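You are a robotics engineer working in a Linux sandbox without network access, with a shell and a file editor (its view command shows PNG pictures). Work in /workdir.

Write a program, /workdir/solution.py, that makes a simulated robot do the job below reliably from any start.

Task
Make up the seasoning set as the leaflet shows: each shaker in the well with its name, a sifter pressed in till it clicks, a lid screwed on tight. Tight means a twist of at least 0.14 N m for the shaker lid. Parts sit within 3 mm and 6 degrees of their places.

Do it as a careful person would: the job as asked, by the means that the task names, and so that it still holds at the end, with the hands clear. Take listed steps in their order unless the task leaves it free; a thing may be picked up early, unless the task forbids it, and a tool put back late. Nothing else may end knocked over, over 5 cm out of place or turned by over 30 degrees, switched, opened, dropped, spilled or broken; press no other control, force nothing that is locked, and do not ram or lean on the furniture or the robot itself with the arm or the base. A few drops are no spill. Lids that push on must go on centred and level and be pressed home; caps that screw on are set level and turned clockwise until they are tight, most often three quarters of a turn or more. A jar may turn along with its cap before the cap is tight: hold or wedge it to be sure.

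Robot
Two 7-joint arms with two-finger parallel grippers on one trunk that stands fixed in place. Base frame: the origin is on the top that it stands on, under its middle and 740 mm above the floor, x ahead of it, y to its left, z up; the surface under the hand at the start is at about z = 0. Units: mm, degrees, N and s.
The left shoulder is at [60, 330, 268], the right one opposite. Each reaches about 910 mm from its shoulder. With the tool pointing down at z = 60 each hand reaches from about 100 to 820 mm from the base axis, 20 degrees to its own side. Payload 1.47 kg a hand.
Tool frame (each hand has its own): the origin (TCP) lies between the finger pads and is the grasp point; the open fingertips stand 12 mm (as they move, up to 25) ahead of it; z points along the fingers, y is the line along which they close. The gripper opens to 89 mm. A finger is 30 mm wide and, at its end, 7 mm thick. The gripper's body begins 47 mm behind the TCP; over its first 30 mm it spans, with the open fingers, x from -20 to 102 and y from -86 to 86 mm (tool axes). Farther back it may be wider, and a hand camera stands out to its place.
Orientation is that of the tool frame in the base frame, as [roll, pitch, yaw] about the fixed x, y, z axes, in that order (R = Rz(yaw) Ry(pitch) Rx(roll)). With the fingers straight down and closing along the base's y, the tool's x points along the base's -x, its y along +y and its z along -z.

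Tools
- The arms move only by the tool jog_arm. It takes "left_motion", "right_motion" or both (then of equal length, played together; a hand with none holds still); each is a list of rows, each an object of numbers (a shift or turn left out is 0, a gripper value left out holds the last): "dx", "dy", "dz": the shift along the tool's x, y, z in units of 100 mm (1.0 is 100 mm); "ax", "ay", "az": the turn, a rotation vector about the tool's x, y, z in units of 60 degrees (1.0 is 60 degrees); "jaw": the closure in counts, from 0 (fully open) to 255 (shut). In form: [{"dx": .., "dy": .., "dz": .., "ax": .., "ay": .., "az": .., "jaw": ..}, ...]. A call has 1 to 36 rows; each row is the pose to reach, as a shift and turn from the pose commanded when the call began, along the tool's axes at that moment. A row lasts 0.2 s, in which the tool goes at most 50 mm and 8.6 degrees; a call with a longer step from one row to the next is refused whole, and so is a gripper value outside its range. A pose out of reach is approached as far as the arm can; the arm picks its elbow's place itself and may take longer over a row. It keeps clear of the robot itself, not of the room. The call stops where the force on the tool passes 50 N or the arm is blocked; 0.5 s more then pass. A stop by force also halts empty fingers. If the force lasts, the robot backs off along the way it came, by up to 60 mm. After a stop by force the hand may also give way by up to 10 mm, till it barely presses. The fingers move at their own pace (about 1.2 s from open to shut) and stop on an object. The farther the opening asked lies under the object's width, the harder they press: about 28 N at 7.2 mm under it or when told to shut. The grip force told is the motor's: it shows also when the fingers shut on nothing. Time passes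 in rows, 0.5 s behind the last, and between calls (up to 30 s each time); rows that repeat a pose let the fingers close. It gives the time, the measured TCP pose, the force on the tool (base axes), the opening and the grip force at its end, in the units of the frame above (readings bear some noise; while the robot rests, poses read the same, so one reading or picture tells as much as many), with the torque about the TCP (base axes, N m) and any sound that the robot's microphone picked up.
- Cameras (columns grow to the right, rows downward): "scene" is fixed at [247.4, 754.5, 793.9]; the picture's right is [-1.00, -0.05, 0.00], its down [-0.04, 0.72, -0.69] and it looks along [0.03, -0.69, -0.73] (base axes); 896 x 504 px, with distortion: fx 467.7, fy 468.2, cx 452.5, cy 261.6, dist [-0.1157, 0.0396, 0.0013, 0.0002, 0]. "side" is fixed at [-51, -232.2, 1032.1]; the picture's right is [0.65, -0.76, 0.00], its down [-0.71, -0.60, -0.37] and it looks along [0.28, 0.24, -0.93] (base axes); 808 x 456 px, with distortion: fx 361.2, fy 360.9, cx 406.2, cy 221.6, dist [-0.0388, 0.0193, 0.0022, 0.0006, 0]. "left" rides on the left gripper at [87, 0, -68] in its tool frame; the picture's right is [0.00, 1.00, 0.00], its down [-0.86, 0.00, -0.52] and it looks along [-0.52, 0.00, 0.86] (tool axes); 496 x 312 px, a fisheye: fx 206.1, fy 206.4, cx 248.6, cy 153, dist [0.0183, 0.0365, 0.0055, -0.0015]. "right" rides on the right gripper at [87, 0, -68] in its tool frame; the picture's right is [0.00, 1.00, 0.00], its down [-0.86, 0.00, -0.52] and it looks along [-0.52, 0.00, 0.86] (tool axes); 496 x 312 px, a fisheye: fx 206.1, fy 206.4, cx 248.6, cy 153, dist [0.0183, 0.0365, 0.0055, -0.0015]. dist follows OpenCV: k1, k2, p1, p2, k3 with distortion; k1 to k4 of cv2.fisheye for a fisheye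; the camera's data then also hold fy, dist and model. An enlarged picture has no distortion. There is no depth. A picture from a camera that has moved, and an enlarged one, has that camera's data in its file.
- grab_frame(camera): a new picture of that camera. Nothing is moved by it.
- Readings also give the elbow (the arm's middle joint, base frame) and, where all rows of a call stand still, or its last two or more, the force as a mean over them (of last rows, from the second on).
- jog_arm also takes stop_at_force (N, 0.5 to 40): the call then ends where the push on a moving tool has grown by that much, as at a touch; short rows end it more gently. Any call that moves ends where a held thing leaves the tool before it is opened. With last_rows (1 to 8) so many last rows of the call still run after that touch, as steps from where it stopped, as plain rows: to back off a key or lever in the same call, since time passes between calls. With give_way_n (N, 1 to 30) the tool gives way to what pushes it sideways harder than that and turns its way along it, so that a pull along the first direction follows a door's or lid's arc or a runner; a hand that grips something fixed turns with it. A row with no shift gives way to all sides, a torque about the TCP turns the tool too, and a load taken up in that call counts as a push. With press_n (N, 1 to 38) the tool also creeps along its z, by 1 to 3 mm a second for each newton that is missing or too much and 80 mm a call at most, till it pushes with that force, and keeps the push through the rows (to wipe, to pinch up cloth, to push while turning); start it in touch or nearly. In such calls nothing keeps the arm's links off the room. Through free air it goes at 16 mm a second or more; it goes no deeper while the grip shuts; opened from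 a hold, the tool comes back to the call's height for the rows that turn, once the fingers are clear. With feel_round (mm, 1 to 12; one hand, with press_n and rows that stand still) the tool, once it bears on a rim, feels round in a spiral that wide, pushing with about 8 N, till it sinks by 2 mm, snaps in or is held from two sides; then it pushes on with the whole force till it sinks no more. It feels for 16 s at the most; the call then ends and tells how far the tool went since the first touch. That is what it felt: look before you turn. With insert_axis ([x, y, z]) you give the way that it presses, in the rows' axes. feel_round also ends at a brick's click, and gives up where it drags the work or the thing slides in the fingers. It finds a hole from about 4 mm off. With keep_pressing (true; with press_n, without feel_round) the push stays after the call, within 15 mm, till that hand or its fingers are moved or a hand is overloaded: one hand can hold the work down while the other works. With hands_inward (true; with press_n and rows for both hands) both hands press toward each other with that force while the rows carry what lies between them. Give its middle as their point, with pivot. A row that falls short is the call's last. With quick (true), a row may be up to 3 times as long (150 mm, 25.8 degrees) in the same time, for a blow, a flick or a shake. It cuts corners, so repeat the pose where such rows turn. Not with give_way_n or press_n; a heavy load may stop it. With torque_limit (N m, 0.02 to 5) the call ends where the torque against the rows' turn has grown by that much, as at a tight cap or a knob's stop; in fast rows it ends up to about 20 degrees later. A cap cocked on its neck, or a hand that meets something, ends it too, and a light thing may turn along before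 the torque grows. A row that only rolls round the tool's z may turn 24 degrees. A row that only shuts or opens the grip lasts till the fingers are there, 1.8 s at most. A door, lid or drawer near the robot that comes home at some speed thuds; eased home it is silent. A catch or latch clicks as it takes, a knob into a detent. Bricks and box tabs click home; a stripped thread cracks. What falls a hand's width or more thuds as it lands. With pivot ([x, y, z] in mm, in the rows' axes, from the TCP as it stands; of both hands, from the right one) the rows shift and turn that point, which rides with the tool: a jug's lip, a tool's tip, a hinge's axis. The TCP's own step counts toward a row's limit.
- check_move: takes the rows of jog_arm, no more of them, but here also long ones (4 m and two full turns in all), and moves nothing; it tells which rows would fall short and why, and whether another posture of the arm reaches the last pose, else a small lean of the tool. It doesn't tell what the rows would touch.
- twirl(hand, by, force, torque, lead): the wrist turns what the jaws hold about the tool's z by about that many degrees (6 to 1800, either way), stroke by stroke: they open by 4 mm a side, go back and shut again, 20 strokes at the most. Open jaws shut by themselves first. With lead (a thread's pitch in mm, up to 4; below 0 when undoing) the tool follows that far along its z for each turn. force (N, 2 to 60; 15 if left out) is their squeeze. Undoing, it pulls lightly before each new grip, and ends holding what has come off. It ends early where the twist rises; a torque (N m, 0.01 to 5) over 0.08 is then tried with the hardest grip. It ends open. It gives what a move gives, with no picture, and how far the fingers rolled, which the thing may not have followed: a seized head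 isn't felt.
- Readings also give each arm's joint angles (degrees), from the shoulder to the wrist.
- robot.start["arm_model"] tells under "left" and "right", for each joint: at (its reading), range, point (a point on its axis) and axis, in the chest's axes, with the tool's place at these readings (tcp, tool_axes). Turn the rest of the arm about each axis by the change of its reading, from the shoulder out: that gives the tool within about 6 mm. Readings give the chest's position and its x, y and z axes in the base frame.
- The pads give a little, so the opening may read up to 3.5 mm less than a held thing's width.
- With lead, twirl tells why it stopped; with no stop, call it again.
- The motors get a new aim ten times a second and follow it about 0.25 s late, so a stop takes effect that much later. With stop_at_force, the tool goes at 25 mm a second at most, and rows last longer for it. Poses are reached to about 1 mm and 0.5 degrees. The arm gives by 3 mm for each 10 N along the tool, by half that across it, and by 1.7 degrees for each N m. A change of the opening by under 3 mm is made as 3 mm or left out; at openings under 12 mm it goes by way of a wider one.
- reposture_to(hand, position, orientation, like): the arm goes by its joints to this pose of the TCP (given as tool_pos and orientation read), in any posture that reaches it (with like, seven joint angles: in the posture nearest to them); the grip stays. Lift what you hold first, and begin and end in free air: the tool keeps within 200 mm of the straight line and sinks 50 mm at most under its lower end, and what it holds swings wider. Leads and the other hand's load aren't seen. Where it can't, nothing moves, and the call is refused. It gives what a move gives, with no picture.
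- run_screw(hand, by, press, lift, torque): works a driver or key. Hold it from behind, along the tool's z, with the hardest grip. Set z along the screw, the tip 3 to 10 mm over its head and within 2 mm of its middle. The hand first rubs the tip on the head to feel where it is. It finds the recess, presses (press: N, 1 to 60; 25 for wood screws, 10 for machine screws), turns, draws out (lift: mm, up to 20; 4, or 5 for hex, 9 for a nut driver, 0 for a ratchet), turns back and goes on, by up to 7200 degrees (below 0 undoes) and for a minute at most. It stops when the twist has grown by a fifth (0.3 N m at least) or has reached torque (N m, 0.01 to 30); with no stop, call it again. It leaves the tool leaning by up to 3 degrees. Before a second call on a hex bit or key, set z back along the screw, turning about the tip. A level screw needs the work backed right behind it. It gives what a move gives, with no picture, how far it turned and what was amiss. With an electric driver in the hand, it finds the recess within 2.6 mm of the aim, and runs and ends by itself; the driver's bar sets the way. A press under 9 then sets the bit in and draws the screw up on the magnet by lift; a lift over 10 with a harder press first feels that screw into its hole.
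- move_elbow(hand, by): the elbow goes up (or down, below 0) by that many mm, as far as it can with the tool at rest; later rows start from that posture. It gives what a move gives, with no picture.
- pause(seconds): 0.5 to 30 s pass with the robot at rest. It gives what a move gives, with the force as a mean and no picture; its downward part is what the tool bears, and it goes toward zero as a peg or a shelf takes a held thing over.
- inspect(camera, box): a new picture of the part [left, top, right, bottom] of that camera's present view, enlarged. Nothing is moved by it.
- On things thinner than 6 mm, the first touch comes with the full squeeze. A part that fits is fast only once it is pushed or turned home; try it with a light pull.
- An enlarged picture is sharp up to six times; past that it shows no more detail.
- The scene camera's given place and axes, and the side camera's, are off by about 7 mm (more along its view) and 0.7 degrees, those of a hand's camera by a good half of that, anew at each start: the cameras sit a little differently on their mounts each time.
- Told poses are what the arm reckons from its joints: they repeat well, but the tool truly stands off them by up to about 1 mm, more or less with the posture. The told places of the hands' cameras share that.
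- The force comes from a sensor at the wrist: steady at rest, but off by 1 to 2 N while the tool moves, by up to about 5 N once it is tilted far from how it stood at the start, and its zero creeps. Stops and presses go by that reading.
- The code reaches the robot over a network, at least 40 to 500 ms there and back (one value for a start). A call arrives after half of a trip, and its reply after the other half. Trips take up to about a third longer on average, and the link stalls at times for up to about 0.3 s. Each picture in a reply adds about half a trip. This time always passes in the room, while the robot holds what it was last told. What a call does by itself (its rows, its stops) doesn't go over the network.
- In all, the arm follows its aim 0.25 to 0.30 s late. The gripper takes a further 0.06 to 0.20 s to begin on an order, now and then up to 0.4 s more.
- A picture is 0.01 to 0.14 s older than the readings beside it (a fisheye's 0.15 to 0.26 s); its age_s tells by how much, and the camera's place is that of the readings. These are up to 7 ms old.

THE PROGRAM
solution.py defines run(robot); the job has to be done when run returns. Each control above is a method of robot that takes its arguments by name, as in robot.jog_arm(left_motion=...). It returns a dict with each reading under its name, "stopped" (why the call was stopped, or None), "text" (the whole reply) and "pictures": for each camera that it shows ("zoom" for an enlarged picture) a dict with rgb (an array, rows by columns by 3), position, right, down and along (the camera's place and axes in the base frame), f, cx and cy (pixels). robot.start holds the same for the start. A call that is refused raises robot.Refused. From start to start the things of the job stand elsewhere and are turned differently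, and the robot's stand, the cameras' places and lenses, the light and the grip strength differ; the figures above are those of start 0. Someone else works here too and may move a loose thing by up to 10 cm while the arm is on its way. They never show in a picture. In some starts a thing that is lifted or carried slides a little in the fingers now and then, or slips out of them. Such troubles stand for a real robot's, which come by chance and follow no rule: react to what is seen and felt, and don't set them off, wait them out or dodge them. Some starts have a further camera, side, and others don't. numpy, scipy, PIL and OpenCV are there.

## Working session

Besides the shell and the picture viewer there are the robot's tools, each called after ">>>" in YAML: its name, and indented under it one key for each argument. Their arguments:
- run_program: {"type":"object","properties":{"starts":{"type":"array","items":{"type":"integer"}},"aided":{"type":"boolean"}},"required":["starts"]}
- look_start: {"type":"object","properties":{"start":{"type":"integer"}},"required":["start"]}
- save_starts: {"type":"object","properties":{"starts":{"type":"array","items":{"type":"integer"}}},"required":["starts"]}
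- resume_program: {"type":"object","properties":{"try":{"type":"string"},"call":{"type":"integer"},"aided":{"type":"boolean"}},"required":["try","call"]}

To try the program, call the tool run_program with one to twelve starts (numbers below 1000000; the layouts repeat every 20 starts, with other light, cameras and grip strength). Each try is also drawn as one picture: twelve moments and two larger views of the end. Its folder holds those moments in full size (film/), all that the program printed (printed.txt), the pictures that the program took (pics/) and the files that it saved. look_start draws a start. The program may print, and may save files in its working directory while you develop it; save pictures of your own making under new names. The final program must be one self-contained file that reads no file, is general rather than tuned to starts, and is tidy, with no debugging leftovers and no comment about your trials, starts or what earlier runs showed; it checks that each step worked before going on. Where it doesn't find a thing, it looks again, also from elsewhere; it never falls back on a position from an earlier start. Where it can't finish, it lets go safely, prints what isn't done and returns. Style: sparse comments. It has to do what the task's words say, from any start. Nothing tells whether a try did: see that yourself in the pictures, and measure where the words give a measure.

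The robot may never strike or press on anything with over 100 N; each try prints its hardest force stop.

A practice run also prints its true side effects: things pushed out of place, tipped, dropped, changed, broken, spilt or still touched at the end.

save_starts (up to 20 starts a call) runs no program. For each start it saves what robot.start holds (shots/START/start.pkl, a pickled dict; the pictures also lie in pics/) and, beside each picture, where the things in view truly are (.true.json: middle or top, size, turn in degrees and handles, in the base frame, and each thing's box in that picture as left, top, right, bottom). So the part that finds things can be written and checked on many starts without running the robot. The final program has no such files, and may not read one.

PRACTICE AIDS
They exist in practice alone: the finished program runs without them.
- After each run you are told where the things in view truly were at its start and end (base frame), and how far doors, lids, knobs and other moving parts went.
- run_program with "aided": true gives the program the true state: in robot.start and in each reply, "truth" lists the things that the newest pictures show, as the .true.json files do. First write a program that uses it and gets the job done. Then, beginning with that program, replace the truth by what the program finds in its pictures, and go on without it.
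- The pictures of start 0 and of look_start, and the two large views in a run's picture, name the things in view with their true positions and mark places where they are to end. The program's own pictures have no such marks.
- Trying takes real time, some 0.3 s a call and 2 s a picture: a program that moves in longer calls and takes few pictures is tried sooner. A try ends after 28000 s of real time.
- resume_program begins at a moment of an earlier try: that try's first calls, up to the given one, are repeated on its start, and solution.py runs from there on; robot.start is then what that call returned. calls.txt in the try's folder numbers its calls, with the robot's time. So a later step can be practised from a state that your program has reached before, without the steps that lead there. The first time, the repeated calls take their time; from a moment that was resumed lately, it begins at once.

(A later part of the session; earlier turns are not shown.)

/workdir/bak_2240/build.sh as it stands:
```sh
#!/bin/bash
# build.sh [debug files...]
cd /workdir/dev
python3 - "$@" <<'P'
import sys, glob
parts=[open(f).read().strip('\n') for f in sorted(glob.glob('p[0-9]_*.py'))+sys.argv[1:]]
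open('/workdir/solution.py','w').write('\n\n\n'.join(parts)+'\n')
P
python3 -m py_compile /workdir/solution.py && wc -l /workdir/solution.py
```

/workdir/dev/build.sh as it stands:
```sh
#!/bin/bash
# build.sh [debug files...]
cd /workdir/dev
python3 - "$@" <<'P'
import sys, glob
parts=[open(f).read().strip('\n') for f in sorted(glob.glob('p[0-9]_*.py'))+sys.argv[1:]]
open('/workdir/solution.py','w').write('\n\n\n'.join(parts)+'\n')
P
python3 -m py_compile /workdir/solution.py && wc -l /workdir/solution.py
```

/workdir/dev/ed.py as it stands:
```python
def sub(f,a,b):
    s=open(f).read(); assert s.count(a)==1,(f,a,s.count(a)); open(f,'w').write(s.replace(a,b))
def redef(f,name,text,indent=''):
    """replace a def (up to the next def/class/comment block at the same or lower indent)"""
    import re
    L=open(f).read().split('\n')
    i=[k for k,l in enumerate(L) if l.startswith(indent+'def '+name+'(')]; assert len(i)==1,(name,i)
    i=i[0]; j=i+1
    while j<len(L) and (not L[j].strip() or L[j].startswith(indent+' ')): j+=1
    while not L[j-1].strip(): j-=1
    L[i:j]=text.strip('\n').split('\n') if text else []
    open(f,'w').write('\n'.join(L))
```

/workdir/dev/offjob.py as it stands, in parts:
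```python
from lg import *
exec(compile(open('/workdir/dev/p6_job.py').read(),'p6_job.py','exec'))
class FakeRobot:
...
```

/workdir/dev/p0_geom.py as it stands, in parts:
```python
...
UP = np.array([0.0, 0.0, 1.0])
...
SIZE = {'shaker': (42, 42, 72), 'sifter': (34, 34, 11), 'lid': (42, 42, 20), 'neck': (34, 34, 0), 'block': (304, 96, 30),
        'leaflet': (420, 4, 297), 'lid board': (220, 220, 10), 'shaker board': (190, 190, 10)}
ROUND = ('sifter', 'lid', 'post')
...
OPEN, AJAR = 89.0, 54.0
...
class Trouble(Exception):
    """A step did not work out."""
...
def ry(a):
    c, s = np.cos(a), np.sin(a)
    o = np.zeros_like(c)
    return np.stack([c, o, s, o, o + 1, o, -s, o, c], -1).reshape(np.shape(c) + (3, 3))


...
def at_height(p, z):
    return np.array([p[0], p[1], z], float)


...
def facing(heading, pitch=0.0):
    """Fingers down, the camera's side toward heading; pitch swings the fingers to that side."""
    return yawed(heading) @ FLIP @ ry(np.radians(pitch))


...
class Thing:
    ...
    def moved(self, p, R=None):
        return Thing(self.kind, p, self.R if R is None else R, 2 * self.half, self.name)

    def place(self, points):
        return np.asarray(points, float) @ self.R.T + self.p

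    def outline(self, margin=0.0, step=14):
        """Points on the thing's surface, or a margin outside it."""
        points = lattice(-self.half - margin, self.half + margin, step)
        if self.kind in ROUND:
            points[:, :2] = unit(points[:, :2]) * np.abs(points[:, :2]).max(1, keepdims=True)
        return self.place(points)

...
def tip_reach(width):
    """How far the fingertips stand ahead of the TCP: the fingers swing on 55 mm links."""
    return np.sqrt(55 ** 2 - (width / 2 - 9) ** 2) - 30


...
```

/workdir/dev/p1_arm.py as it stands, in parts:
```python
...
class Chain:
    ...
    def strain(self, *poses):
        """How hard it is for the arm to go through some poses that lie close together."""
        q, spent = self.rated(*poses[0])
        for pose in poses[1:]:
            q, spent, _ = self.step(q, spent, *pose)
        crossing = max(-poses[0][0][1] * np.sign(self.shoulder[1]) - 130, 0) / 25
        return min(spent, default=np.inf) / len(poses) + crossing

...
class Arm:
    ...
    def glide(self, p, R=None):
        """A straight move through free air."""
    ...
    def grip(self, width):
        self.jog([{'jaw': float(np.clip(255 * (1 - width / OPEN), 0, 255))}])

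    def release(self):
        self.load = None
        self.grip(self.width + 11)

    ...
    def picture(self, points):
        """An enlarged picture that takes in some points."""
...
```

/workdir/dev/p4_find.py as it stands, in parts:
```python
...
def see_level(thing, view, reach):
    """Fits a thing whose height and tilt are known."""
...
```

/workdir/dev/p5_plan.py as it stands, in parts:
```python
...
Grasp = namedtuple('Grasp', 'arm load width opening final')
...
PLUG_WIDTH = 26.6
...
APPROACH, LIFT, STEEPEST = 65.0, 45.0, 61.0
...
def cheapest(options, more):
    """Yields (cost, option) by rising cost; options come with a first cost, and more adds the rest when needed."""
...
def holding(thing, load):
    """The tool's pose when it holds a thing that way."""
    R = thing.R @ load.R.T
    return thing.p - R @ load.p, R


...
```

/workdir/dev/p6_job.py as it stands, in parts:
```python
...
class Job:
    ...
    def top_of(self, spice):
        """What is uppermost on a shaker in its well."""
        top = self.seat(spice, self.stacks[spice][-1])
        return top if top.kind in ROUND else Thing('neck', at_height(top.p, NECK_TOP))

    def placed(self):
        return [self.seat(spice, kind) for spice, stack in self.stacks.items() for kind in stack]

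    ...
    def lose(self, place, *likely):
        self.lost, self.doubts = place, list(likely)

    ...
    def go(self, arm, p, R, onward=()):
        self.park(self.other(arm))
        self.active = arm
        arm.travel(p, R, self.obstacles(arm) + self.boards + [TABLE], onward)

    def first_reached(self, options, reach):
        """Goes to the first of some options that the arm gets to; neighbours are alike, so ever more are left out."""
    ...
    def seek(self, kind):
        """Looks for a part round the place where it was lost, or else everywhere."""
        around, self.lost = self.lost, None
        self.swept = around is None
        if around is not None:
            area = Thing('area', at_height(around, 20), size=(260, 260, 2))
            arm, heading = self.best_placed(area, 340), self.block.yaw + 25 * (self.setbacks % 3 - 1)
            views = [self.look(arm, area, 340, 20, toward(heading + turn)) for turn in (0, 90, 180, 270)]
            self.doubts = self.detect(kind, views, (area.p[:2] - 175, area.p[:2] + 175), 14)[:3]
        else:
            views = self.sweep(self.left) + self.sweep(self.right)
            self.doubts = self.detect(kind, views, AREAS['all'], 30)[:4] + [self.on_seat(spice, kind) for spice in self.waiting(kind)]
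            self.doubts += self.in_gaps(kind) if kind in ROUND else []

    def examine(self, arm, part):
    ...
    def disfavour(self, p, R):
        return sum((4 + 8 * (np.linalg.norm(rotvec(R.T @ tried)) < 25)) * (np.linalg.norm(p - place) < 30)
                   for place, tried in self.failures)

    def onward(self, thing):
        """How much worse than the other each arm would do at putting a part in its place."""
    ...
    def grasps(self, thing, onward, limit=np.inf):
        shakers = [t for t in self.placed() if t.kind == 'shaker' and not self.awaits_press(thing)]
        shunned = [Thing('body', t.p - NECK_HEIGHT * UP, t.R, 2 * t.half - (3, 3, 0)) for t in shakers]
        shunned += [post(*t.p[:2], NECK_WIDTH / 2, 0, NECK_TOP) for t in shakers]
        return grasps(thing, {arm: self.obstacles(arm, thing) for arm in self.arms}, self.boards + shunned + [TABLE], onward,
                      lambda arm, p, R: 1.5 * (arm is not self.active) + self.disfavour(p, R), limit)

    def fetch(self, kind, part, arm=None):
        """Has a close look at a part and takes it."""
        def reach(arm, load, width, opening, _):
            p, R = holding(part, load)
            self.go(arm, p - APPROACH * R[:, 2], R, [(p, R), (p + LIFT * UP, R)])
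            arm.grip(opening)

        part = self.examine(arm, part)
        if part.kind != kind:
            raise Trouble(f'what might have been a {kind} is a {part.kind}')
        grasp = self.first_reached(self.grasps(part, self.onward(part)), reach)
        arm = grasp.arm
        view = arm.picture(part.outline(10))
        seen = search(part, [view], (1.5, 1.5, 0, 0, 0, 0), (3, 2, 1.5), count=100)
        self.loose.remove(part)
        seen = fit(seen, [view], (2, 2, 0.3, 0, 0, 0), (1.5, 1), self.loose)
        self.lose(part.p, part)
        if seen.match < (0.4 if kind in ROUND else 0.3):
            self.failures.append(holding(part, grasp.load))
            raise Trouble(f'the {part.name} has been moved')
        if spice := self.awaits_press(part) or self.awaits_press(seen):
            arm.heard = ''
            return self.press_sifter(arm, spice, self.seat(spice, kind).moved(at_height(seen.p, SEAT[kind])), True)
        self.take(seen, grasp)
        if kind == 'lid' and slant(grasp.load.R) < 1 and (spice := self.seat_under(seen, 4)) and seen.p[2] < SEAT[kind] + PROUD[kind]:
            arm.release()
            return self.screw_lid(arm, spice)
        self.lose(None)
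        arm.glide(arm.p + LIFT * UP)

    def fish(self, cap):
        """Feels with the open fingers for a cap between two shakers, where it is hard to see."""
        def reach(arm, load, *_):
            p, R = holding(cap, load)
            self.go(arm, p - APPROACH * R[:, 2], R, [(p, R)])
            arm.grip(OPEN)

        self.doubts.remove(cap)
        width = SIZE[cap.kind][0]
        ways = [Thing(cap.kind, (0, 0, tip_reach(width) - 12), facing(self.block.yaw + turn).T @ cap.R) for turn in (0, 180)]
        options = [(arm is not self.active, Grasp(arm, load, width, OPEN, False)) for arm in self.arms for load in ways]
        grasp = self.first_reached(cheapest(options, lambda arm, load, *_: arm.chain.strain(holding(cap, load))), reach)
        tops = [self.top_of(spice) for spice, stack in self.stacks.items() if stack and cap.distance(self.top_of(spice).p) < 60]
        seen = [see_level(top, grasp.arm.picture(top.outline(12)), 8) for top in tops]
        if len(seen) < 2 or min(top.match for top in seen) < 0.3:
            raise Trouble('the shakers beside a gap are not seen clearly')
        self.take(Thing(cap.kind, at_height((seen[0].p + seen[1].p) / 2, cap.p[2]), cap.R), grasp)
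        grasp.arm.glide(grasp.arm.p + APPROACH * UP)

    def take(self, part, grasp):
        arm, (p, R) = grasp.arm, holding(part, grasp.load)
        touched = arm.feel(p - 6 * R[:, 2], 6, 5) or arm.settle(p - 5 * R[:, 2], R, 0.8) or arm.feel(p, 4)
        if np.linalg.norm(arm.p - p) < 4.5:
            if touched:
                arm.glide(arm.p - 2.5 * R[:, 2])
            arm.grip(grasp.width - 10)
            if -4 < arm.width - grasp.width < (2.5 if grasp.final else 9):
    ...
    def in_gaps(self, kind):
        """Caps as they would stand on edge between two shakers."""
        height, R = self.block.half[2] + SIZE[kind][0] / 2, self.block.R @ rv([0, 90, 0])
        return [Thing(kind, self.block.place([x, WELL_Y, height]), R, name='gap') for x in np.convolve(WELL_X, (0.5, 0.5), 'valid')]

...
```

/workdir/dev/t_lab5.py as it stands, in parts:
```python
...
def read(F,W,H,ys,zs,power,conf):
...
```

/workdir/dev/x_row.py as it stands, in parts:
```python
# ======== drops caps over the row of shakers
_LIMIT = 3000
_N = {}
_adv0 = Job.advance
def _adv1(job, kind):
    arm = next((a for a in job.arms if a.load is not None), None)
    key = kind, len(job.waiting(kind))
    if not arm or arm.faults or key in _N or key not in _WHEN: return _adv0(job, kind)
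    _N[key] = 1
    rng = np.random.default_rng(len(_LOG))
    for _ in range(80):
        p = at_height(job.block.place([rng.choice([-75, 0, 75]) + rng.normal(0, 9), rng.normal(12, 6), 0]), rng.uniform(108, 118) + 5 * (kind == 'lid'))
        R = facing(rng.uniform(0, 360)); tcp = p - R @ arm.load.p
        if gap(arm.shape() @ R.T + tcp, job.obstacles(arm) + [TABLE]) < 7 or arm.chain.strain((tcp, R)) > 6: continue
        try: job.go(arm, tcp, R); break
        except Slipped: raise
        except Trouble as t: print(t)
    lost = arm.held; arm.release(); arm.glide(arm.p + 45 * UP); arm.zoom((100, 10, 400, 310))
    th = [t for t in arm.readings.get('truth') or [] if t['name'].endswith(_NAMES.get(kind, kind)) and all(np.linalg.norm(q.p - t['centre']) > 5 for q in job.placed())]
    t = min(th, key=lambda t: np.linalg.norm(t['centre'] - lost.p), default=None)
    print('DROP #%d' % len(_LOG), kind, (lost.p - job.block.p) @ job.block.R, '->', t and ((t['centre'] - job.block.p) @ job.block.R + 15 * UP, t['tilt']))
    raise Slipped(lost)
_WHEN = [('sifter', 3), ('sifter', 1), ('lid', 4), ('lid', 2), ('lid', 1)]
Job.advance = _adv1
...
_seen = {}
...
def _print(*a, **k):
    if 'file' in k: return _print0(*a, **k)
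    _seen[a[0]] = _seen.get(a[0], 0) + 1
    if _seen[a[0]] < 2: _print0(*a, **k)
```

```bash
cd /workdir/runs; grep -A100 "^DROP #1290" 042_start452/dbg.txt | cut -c1-150 | grep -v "^  seat\|^  gap" | head -70; echo; grep -A40 "^DROP #1189" 042_start447/dbg.txt | cut -c1-150
```

```text
DROP #1290 lid [ 11.6   5.7 105.3] -> (array([  72.9, -220.9,   21. ]), 90)
the lid has slipped out of the fingers
#1302 t2785 cpu10.4 seek: lid swept False
  lid [359.8 -24.1  51.4] tilt 101.4 yaw 34.9 s0.39 m0.36 | truth shaker lid d=[  30.8 -115.1  -28.6] tilt 0 yaw 6.0
the lid is not where it was thought to be
#1364 t2878 cpu28.2 seek: lid swept True
  sifter [326.3 -24.5  57.1] tilt 35.0 yaw -105.1 s1.02 m0.00 | truth sifter d=[ 0.3 -2.5 21.1] tilt 180 yaw 135.0
  lid [333.2 197.1  47.5] tilt 91.9 yaw -19.1 s0.55 m0.43 | truth shaker lid d=[  7.2  31.1 -32.5] tilt 0 yaw 38.0
  lid [283.7  79.9  57.3] tilt 85.0 yaw -114.5 s0.50 m0.53 | truth shaker lid d=[-45.3 -11.1 -22.7] tilt 0 yaw 6.0
  lid [367.8 -29.8  58.2] tilt 89.6 yaw 42.1 s0.06 m0.31 | truth shaker lid d=[  38.8 -120.8  -21.8] tilt 0 yaw 6.0
#1370 t2915 cpu2.6 examine: right sifter [327.9 -23.9  36.7] tilt 180.0 yaw -105.2 s0.00 m0.72 | truth sifter d=[ 1.9 -1.9  0.7] tilt 180 yaw 135.0
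what might have been a lid is a sifter
the lid is not where it was thought to be
the lid is not where it was thought to be
the lid is not where it was thought to be
the lid is not where it was thought to be
the fingers did not get round the lid
the fingers did not get round the lid
the fingers did not get round the lid
#1486 t3098 cpu35.7 seek: lid swept True
  sifter [332.9 -18.8  58.7] tilt 168.0 yaw 13.0 s1.03 m0.00 | truth sifter d=[ 0.9  3.2 22.7] tilt 180 yaw 135.0
  lid [287.4  -7.   55.9] tilt 84.1 yaw -146.4 s0.46 m0.41 | truth shaker lid d=[-41.6 -98.  -24.1] tilt 0 yaw 6.0
  lid [330.2 197.   47.2] tilt 93.7 yaw -140.7 s0.32 m0.41 | truth shaker lid d=[  4.2  31.  -32.8] tilt 0 yaw 37.0
  lid [369.1  -6.1  53.3] tilt 145.9 yaw 148.0 s-0.08 m0.32 | truth shaker lid d=[ 40.1 -97.1 -26.7] tilt 0 yaw 6.0
#1492 t3138 cpu1.6 examine: right sifter [333.6 -23.5  37.1] tilt 180.0 yaw -44.9 s0.00 m0.76 | truth sifter d=[ 1.6 -1.5  1.1] tilt 180 yaw 135.0
what might have been a lid is a sifter
the lid is not where it was thought to be
the lid is not where it was thought to be
the lid is not where it was thought to be
the fingers did not get round the lid
the fingers did not get round the lid
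the fingers did not get round the lid
the lid is not where it was thought to be
#1609 t3321 cpu31.0 seek: lid swept True
  sifter [332.7 -18.   59.3] tilt 172.0 yaw -46.8 s1.03 m0.00 | truth sifter d=[ 0.7  4.  23.3] tilt 180 yaw 135.0
  lid [283.9  84.1  53.4] tilt 84.2 yaw -136.2 s0.36 m0.49 | truth shaker lid d=[-45.1  -6.9 -26.6] tilt 0 yaw 6.0
  lid [330.7 197.7  47.6] tilt 94.3 yaw -152.1 s0.18 m0.48 | truth shaker lid d=[  4.7  31.7 -32.4] tilt 0 yaw 38.0
#1615 t3361 cpu2.3 examine: right sifter [333.2 -23.5  36.3] tilt 180.0 yaw 135.2 s0.00 m0.56 | truth sifter d=[ 1.2 -1.5  0.3] tilt 180 yaw 135.0
what might have been a lid is a sifter
the lid is not where it was thought to be
the lid is not where it was thought to be
the lid is not where it was thought to be
the fingers did not get round the lid
the fingers did not get round the lid
the fingers did not get round the lid
#1724 t3528 cpu35.2 seek: lid swept True
  sifter [326.9 -21.   60.1] tilt 162.3 yaw -45.7 s1.02 m0.00 | truth sifter d=[-5.1  1.  24.1] tilt 180 yaw 135.0
  lid [286.  -56.5  48.5] tilt 93.6 yaw 16.5 s0.57 m0.48 | truth shaker lid d=[ -43.  -147.5  -31.5] tilt 0 yaw 6.0
  lid [562.9 596.3  22.4] tilt 48.8 yaw -8.0 s0.56 m0.73 | truth shaker lid d=[236.9 430.3 -57.6] tilt 0 yaw 38.0
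  lid [583.6 626.2  26.3] tilt 130.9 yaw 5.3 s0.53 m0.51 | truth shaker lid d=[257.6 460.2 -53.7] tilt 0 yaw 38.0
#1732 t3571 cpu2.2 examine: right sifter [333.3 -23.5  36.6] tilt 180.0 yaw 135.1 s0.00 m0.79 | truth sifter d=[ 1.3 -1.5  0.6] tilt 180 yaw 135.0
what might have been a lid is a sifter
the lid is not where it was thought to be
the lid is not where it was thought to be
the lid is not where it was thought to be
the lid is not where it was thought to be
the fingers did not get round the lid
the fingers did not get round the lid
not done: the basil lid
not done: the pepper sifter
not done: the pepper lid
calls 1796 pictures 363 real 2916 cpu 890

DROP #1189 lid [ 73.3   3.2 101.9] -> (array([74.5,  2.4, 78. ]), 0)
the lid has slipped out of the fingers
#1203 t2199 cpu10.6 seek: lid swept False
  lid [243.3 167.6  54.7] tilt 88.9 yaw 64.6 s0.67 m0.39 | truth shaker lid d=[-35.7   2.6 -25.3] tilt 0 yaw -77.0
  lid [322.8  -3.9  48. ] tilt 100.2 yaw 31.1 s0.52 m0.31 | truth shaker lid d=[ 45.8 -55.9 -30. ] tilt 0 yaw 157.0
  lid [309.5  59.9  55.1] tilt 95.4 yaw -32.1 s0.47 m0.30 | truth shaker lid d=[ 32.5   7.9 -22.9] tilt 0 yaw 157.0
#1218 t2228 cpu1.7 examine: left lid [242.4 168.5  53.5] tilt 90.5 yaw -99.9 s0.80 m0.54 | truth shaker lid d=[-36.6   3.5 -26.5] tilt 0 yaw -77.0
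the lid has been moved
the lid is not where it was thought to be
#1246 t2273 cpu13.6 seek: lid swept False
  lid [301.7 201.6  60.1] tilt 54.9 yaw 95.9 s0.53 m0.37 | truth shaker lid d=[ 22.7  36.6 -19.9] tilt 0 yaw -77.0
  lid [316.3  59.1  61.3] tilt 77.7 yaw -70.1 s0.45 m0.31 | truth shaker lid d=[ 39.3   7.1 -16.7] tilt 0 yaw 157.0
  lid [243.4 167.7  49.8] tilt 88.4 yaw 89.0 s0.27 m0.35 | truth shaker lid d=[-35.6   2.7 -30.2] tilt 0 yaw -77.0
the lid is not where it was thought to be
the lid is not where it was thought to be
#1269 t2320 cpu1.5 examine: left lid [244.1 170.9  49.5] tilt 87.8 yaw 84.8 s0.83 m0.50 | truth shaker lid d=[-34.9   5.9 -30.5] tilt 0 yaw -77.0
the fingers did not get round the lid
#1284 t2345 cpu1.7 examine: left lid [244.3 165.9  49.4] tilt 89.6 yaw -82.0 s0.86 m0.55 | truth shaker lid d=[-34.7   0.9 -30.6] tilt 0 yaw -77.0
the lid has been moved
#1296 t2373 cpu1.9 examine: left lid [241.2 169.6  58. ] tilt 105.9 yaw 166.1 s0.78 m0.51 | truth shaker lid d=[-37.8   4.6 -22. ] tilt 0 yaw -77.0
the lid has been moved
the lid is not where it was thought to be
#1325 t2425 cpu10.7 seek: lid swept False
  lid [307.6 212.4  48.7] tilt 99.4 yaw 31.1 s0.33 m0.36 | truth shaker lid d=[ 33.6 -27.6 -31.3] tilt 0 yaw -2.0
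the lid is not where it was thought to be
#1380 t2492 cpu23.8 seek: lid swept True
  lid [174.6 383.   18.6] tilt 154.3 yaw 177.8 s0.69 m0.43 | truth shaker lid d=[ 0.6 -2.   1.6] tilt 154 yaw -80.0
  lid [542.1 613.1  22.2] tilt 132.7 yaw 9.4 s0.56 m0.53 | truth shaker lid d=[368.1 228.1   5.2] tilt 154 yaw -80.0
  seat [283.8  89.6  85. ] tilt 0.0 yaw -85.8 s0.00 m0.00 | truth shaker lid d=[ 6.8 37.6  7. ] tilt 0 yaw 157.0
  gap [275.6 201.8  51. ] tilt 90.0 yaw -85.8 s0.00 m0.00 | truth shaker lid d=[ -3.4  36.8 -29. ] tilt 0 yaw -77.0
  gap [281.1 127.   51. ] tilt 90.0 yaw -85.8 s0.00 m0.00 | truth shaker lid d=[  2.1 -38.  -29. ] tilt 0 yaw -77.0
  gap [286.6  52.2  51. ] tilt 90.0 yaw -85.8 s0.00 m0.00 | truth shaker lid d=[  9.6   0.2 -27. ] tilt 0 yaw 157.0
#1392 t2530 cpu1.6 examine: left lid [175.1 383.5  18. ] tilt 153.1 yaw 166.3 s1.09 m0.74 | truth shaker lid d=[ 1.1 -1.5  1. ] tilt 154 yaw -80.0
#1402 t2544 cpu0.0 take: left p [177.7 382.6  39.9] head 3 slant 33 w 41.6 seen m0.84 load [10.2  0.  19.4] lean [ -0. 120.]
#1411 t2559 cpu0.4 put_down: lid [320.4 480.2  31. ] tilt 90.0 yaw 30.0 s0.00 m0.00 slant 30
#1419 t2572 cpu1.4 examine: left lid [318.4 478.9  32. ] tilt 89.7 yaw 28.1 s1.03 m0.77 | truth shaker lid d=[-0.6 -1.1  1. ] tilt 90 yaw -149.0
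#1428 t2585 cpu0.0 take: left p [325.6 469.7  45.1] head -61 slant 21 w 41.6 seen m0.84 load [-5.8 -0.  16.3] lean [ 0. 70.]
#1438 t2602 cpu0.7 put_down: lid [319.9 480.1  20. ] tilt 0.0 yaw -75.0 s0.00 m0.00 slant 63
#1447 t2615 cpu1.1 examine: left lid [319.2 478.   20.2] tilt 0.0 yaw 2.1 s0.00 m0.93 | truth shaker lid d=[-0.8 -1.   0.2] tilt 0 yaw -174.0
#1455 t2627 cpu0.0 take: left p [319.4 478.5  38.9] head 2 slant 0 w 42.1 seen m0.92 load [-0.2  0.  18.8] lean [0. 0.]
#1463 t2636 cpu0.4 gauge_load: load [-0.4  0.6 19.1] lean [-0.2 -0.3] | truth shaker lid d=[-0.6 -0.2  0.7] tilt 0 yaw -172.0
```

```bash
cd /workdir/dev && cat > /tmp/e.py <<'E'
from ed import *
f='p6_job.py'
redef(f,'fish','''
    def fish(self, cap):
        """Closes the fingers across a gap between two shakers, on a cap that is or may be in it."""
        def reach(arm, load, *_):
            p, R = holding(cap, load)
            self.go(arm, p - APPROACH * R[:, 2], R, [(p, R)])
            arm.grip(OPEN)

        self.doubts = [t for t in self.doubts if t is not cap]
        along = self.block.R[:, 0]
        cap = cap.moved(cap.p, self.block.R @ ry(np.arctan2(cap.R[:, 2] @ along, cap.R[2, 2])))
        width = PLUG_WIDTH if cap.kind == 'sifter' and cap.tilt > 168 else SIZE[cap.kind][0]
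        depth = np.clip(cap.p[2] - SIZE['block'][2] - 6, 0, 12)
        ways = [Thing(cap.kind, (0, 0, tip_reach(width) - depth), facing(self.block.yaw + turn).T @ cap.R) for turn in (0, 180)]
        options = [(arm is not self.active, Grasp(arm, load, width, OPEN, False)) for arm in self.arms for load in ways]
        options = cheapest(options, lambda arm, load, *_: arm.chain.strain(holding(cap, load)) + self.disfavour(*holding(cap, load)))
        grasp = self.first_reached(options, reach)
        one, other = [see_level(top, grasp.arm.picture(top.outline(12)), 8) for top in self.tops_beside(cap)]
        if min(one.match, other.match) < 0.3:
            self.failures.append(holding(cap, grasp.load))
            raise Trouble('the shakers beside a gap are not seen clearly')
        cap.p += along * (((one.p + other.p) / 2 - cap.p) @ along)
        self.take(cap, grasp)
        self.lose(None)
        grasp.arm.glide(grasp.arm.p + APPROACH * UP)
''','    ')
sub(f,'''    def placed(self):
''','''    def tops_beside(self, cap):
        """The tops of the shakers at whose foot a cap lies."""
        tops = [self.top_of(spice) for spice, stack in self.stacks.items() if stack and cap.kind in ROUND]
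        return [top for top in tops if np.linalg.norm((top.p - cap.p)[:2]) < 50 and cap.p[2] < 60]

    def placed(self):
''')
sub(f,'''        grasp = self.first_reached(self.grasps(part, self.onward(part)), reach)
''','''        if len(self.tops_beside(part)) == 2:
            self.loose.remove(part)
            self.lose(part.p)
            return self.fish(part)
        grasp = self.first_reached(self.grasps(part, self.onward(part)), reach)
''')
sub(f,'''            self.doubts += self.in_gaps(kind) if kind in ROUND else []
''','''            self.doubts += [cap for cap in self.in_gaps(kind) if len(self.tops_beside(cap)) == 2]
''')
E
PYTHONPATH=. python3 /tmp/e.py; grep -n "def seek" -A16 p6_job.py; grep -A12 "^DROP #791" /workdir/runs/042_start443/dbg.txt | cut -c1-150; grep -B70 "^DROP #791" /workdir/runs/042_start443/dbg.txt | grep -v "finds no way" | cut -c1-170
```

```text
199:    def seek(self, kind):
200-        """Looks for a part round the place where it was lost, or else everywhere."""
201-        around, self.lost = self.lost, None
202-        self.swept = around is None
203-        if around is not None:
204-            area = Thing('area', at_height(around, 20), size=(260, 260, 2))
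205-            arm, heading = self.best_placed(area, 340), self.block.yaw + 25 * (self.setbacks % 3 - 1)
206-            views = [self.look(arm, area, 340, 20, toward(heading + turn)) for turn in (0, 90, 180, 270)]
207-            self.doubts = self.detect(kind, views, (area.p[:2] - 175, area.p[:2] + 175), 14)[:3]
208-        else:
209-            views = self.sweep(self.left) + self.sweep(self.right)
210-            self.doubts = self.detect(kind, views, AREAS['all'], 30)[:4] + [self.on_seat(spice, kind) for spice in self.waiting(kind)]
211-            self.doubts += [cap for cap in self.in_gaps(kind) if len(self.tops_beside(cap)) == 2]
212-
213-    def examine(self, arm, part):
214-        """Finds a part's pose exactly, and reads a shaker's name."""
215-        self.doubts = [t for t in self.doubts if t is not part]
DROP #791 lid [ 364.4 -145.4   40.6] -> (array([ 355.9, -143.5,   10. ]), 0)
the lid has slipped out of the fingers
#815 t1444 cpu7.4 seek: lid swept False
  lid [ 194.3 -264.5   10.5] tilt 2.4 yaw -0.9 s0.90 m0.64 | truth shaker lid d=[0.3 1.5 0.5] tilt 0 yaw -158.0
  lid [267.5 -94.2  24.8] tilt 88.7 yaw -171.7 s0.77 m0.67 | truth shaker lid d=[-94.5  83.8  -6.2] tilt 90 yaw 60.0
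  lid [ 321.  -449.1   25.9] tilt 100.9 yaw 23.1 s0.51 m0.48 | truth shaker lid d=[ 127.  -183.1   15.9] tilt 0 yaw -158.0
#823 t1464 cpu1.7 examine: right lid [ 194.2 -264.7   10.4] tilt 0.0 yaw -8.4 s0.00 m0.86 | truth shaker lid d=[0.2 1.3 0.4] tilt 0 yaw -158.0
#841 t1495 cpu0.0 take: left p [ 194.3 -266.3   29.2] head 6 slant 0 w 40.9 seen m0.86 load [-0.1  0.  18.9] lean [0. 0.]
#847 t1503 cpu0.7 gauge_load: load [-0.4  0.6 19.2] lean [0.3 0.2] | truth shaker lid d=[-0.2 -0.2  0.4] tilt 0 yaw -158.0
#848 t1503 cpu0.1 gauge_seat: basil [315.8  67.   80. ] head 6
   felt down to [315.5  66.9  86.1] short of goal [-0.3 -0.1  9.1] F [1.6, -2.1, 0.6]  | truth shaker lid d=[-0.5 -1.1  0.1] tilt 0 yaw -158.0
   #858 insert/screw_lid twirl [315.9  67.1  99.3] w 60.9 the twist at the wrist rose to the torque asked for ['fingers rolled: 526.0', 'strokes: 5']
#858 t1558 cpu0.0 done: basil lid
DROP #791 lid [ 364.4 -145.4   40.6] -> (array([ 355.9, -143.5,   10. ]), 0)
```

```bash
cd /workdir/runs; grep -v "finds no way" 042_start443/dbg.txt | grep -B14 "^DROP #791" | cut -c1-170; grep -c "finds no way" 042_start443/dbg.txt; grep -h "finds no way" 041*/dbg.txt 035*/dbg.txt 036*/dbg.txt | wc -l
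```

```text
#715 t1188 cpu0.4 gauge_load: load [ 1.5  1.  17.6] lean [0.1 0.2] | truth shaker lid d=[ 0.1  0.8 -0.5] tilt 0 yaw 91.0
#716 t1188 cpu0.1 gauge_seat: garlic [300.8 216.7  80. ] head 171
   felt down to [300.7 216.3  86. ] short of goal [-0.  -0.4  9. ] F [0.1, 0.0, 0.1]  | truth shaker lid d=[-0.3  0.3  0. ] tilt 0 yaw 91.0
   #725 insert/screw_lid twirl [301.5 215.7  98.3] w 60.9 the twist at the wrist rose to the torque asked for ['fingers rolled: 554.0', 'strokes: 5']
#725 t1244 cpu0.0 done: garlic lid
#735 t1258 cpu1.0 examine: right lid [ 325.6 -286.1   19.9] tilt 0.0 yaw 3.2 s0.00 m0.81 | truth shaker lid d=[-0.4  0.9 -0.1] tilt 0 yaw 90.0
#743 t1272 cpu0.0 take: right p [ 326.2 -285.8   38.9] head 63 slant 0 w 42.0 seen m0.93 load [-0.3 -0.  19. ] lean [0. 0.]
#750 t1282 cpu0.5 gauge_load: load [-1.   1.2 18.8] lean [-0.2 -0.1] | truth shaker lid d=[-0.3  1.1 -0.1] tilt 0 yaw -168.0
#751 t1282 cpu0.1 gauge_seat: paprika [308.9 142.1  80. ] head 171
   felt down to [309.  142.1  85.8] short of goal [0.  0.  8.8] F [0.6, 0.1, -0.2]  | truth shaker lid d=[-0.   1.1 -0.2] tilt 0 yaw -168.0
   #761 insert/screw_lid twirl [307.9 141.3  99.6] w 61.9 the twist at the wrist rose to the torque asked for ['fingers rolled: 539.0', 'strokes: 5']
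#761 t1339 cpu0.0 done: paprika lid
#779 t1365 cpu1.5 examine: left lid [ 192.8 -274.1   10. ] tilt 0.0 yaw 129.9 s0.00 m0.84 | truth shaker lid d=[-0.2 -0.1  0. ] tilt 0 yaw -157.0
#787 t1379 cpu0.0 take: left p [ 192.5 -274.    28.6] head -5 slant 0 w 42.0 seen m0.85 load [ 0.2 -0.  18.6] lean [0. 0.]
DROP #791 lid [ 364.4 -145.4   40.6] -> (array([ 355.9, -143.5,   10. ]), 0)
80
0
```

```bash
cd /workdir/dev && python3 - <<'E'
s=open('x_row.py').read()
s=s.replace("        R = facing(rng.uniform(0, 360)); tcp","        if kind == 'shaker': p = at_height(job.block.place([rng.uniform(-190, 130), rng.normal(5, 35), 0]), rng.uniform(85, 135))\n        R = facing(rng.uniform(0, 360)); tcp")
s=s.replace("_WHEN = [('sifter', 3), ('sifter', 1), ('lid', 4), ('lid', 2), ('lid', 1)]","_WHEN = [('shaker', 3), ('shaker', 1), ('sifter', 4), ('sifter', 2), ('sifter', 1)]")
s=s.replace("_LIMIT = 3000","_LIMIT = 2000")
s=s.replace("    _seen[a[0]] = _seen.get(a[0], 0) + 1\n    if _seen[a[0]] < 2","    key = str(a[0])[:24]; _seen[key] = _seen.get(key, 0) + 1\n    if _seen[key] < 2")
s=s.replace("    arm = next((a for a in job.arms if a.load is not None), None)\n","    if kind == 'lid': raise SystemError('test over')\n    arm = next((a for a in job.arms if a.load is not None), None)\n")
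s=s.replace("    lost = arm.held; arm.release(); arm.glide(arm.p + 45 * UP)","    else: return _adv0(job, kind)\n    lost = arm.held; arm.release(); arm.glide(arm.p + 45 * UP)")
s+='''
_main0 = _main
def _main(robot):
    try: _main0(robot)
    except SystemError as e: _print(str(e))
'''
open('x_row.py','w').write(s)
E
./build.sh dbg.py x_row.py
```

```text
1976 /workdir/solution.py
```

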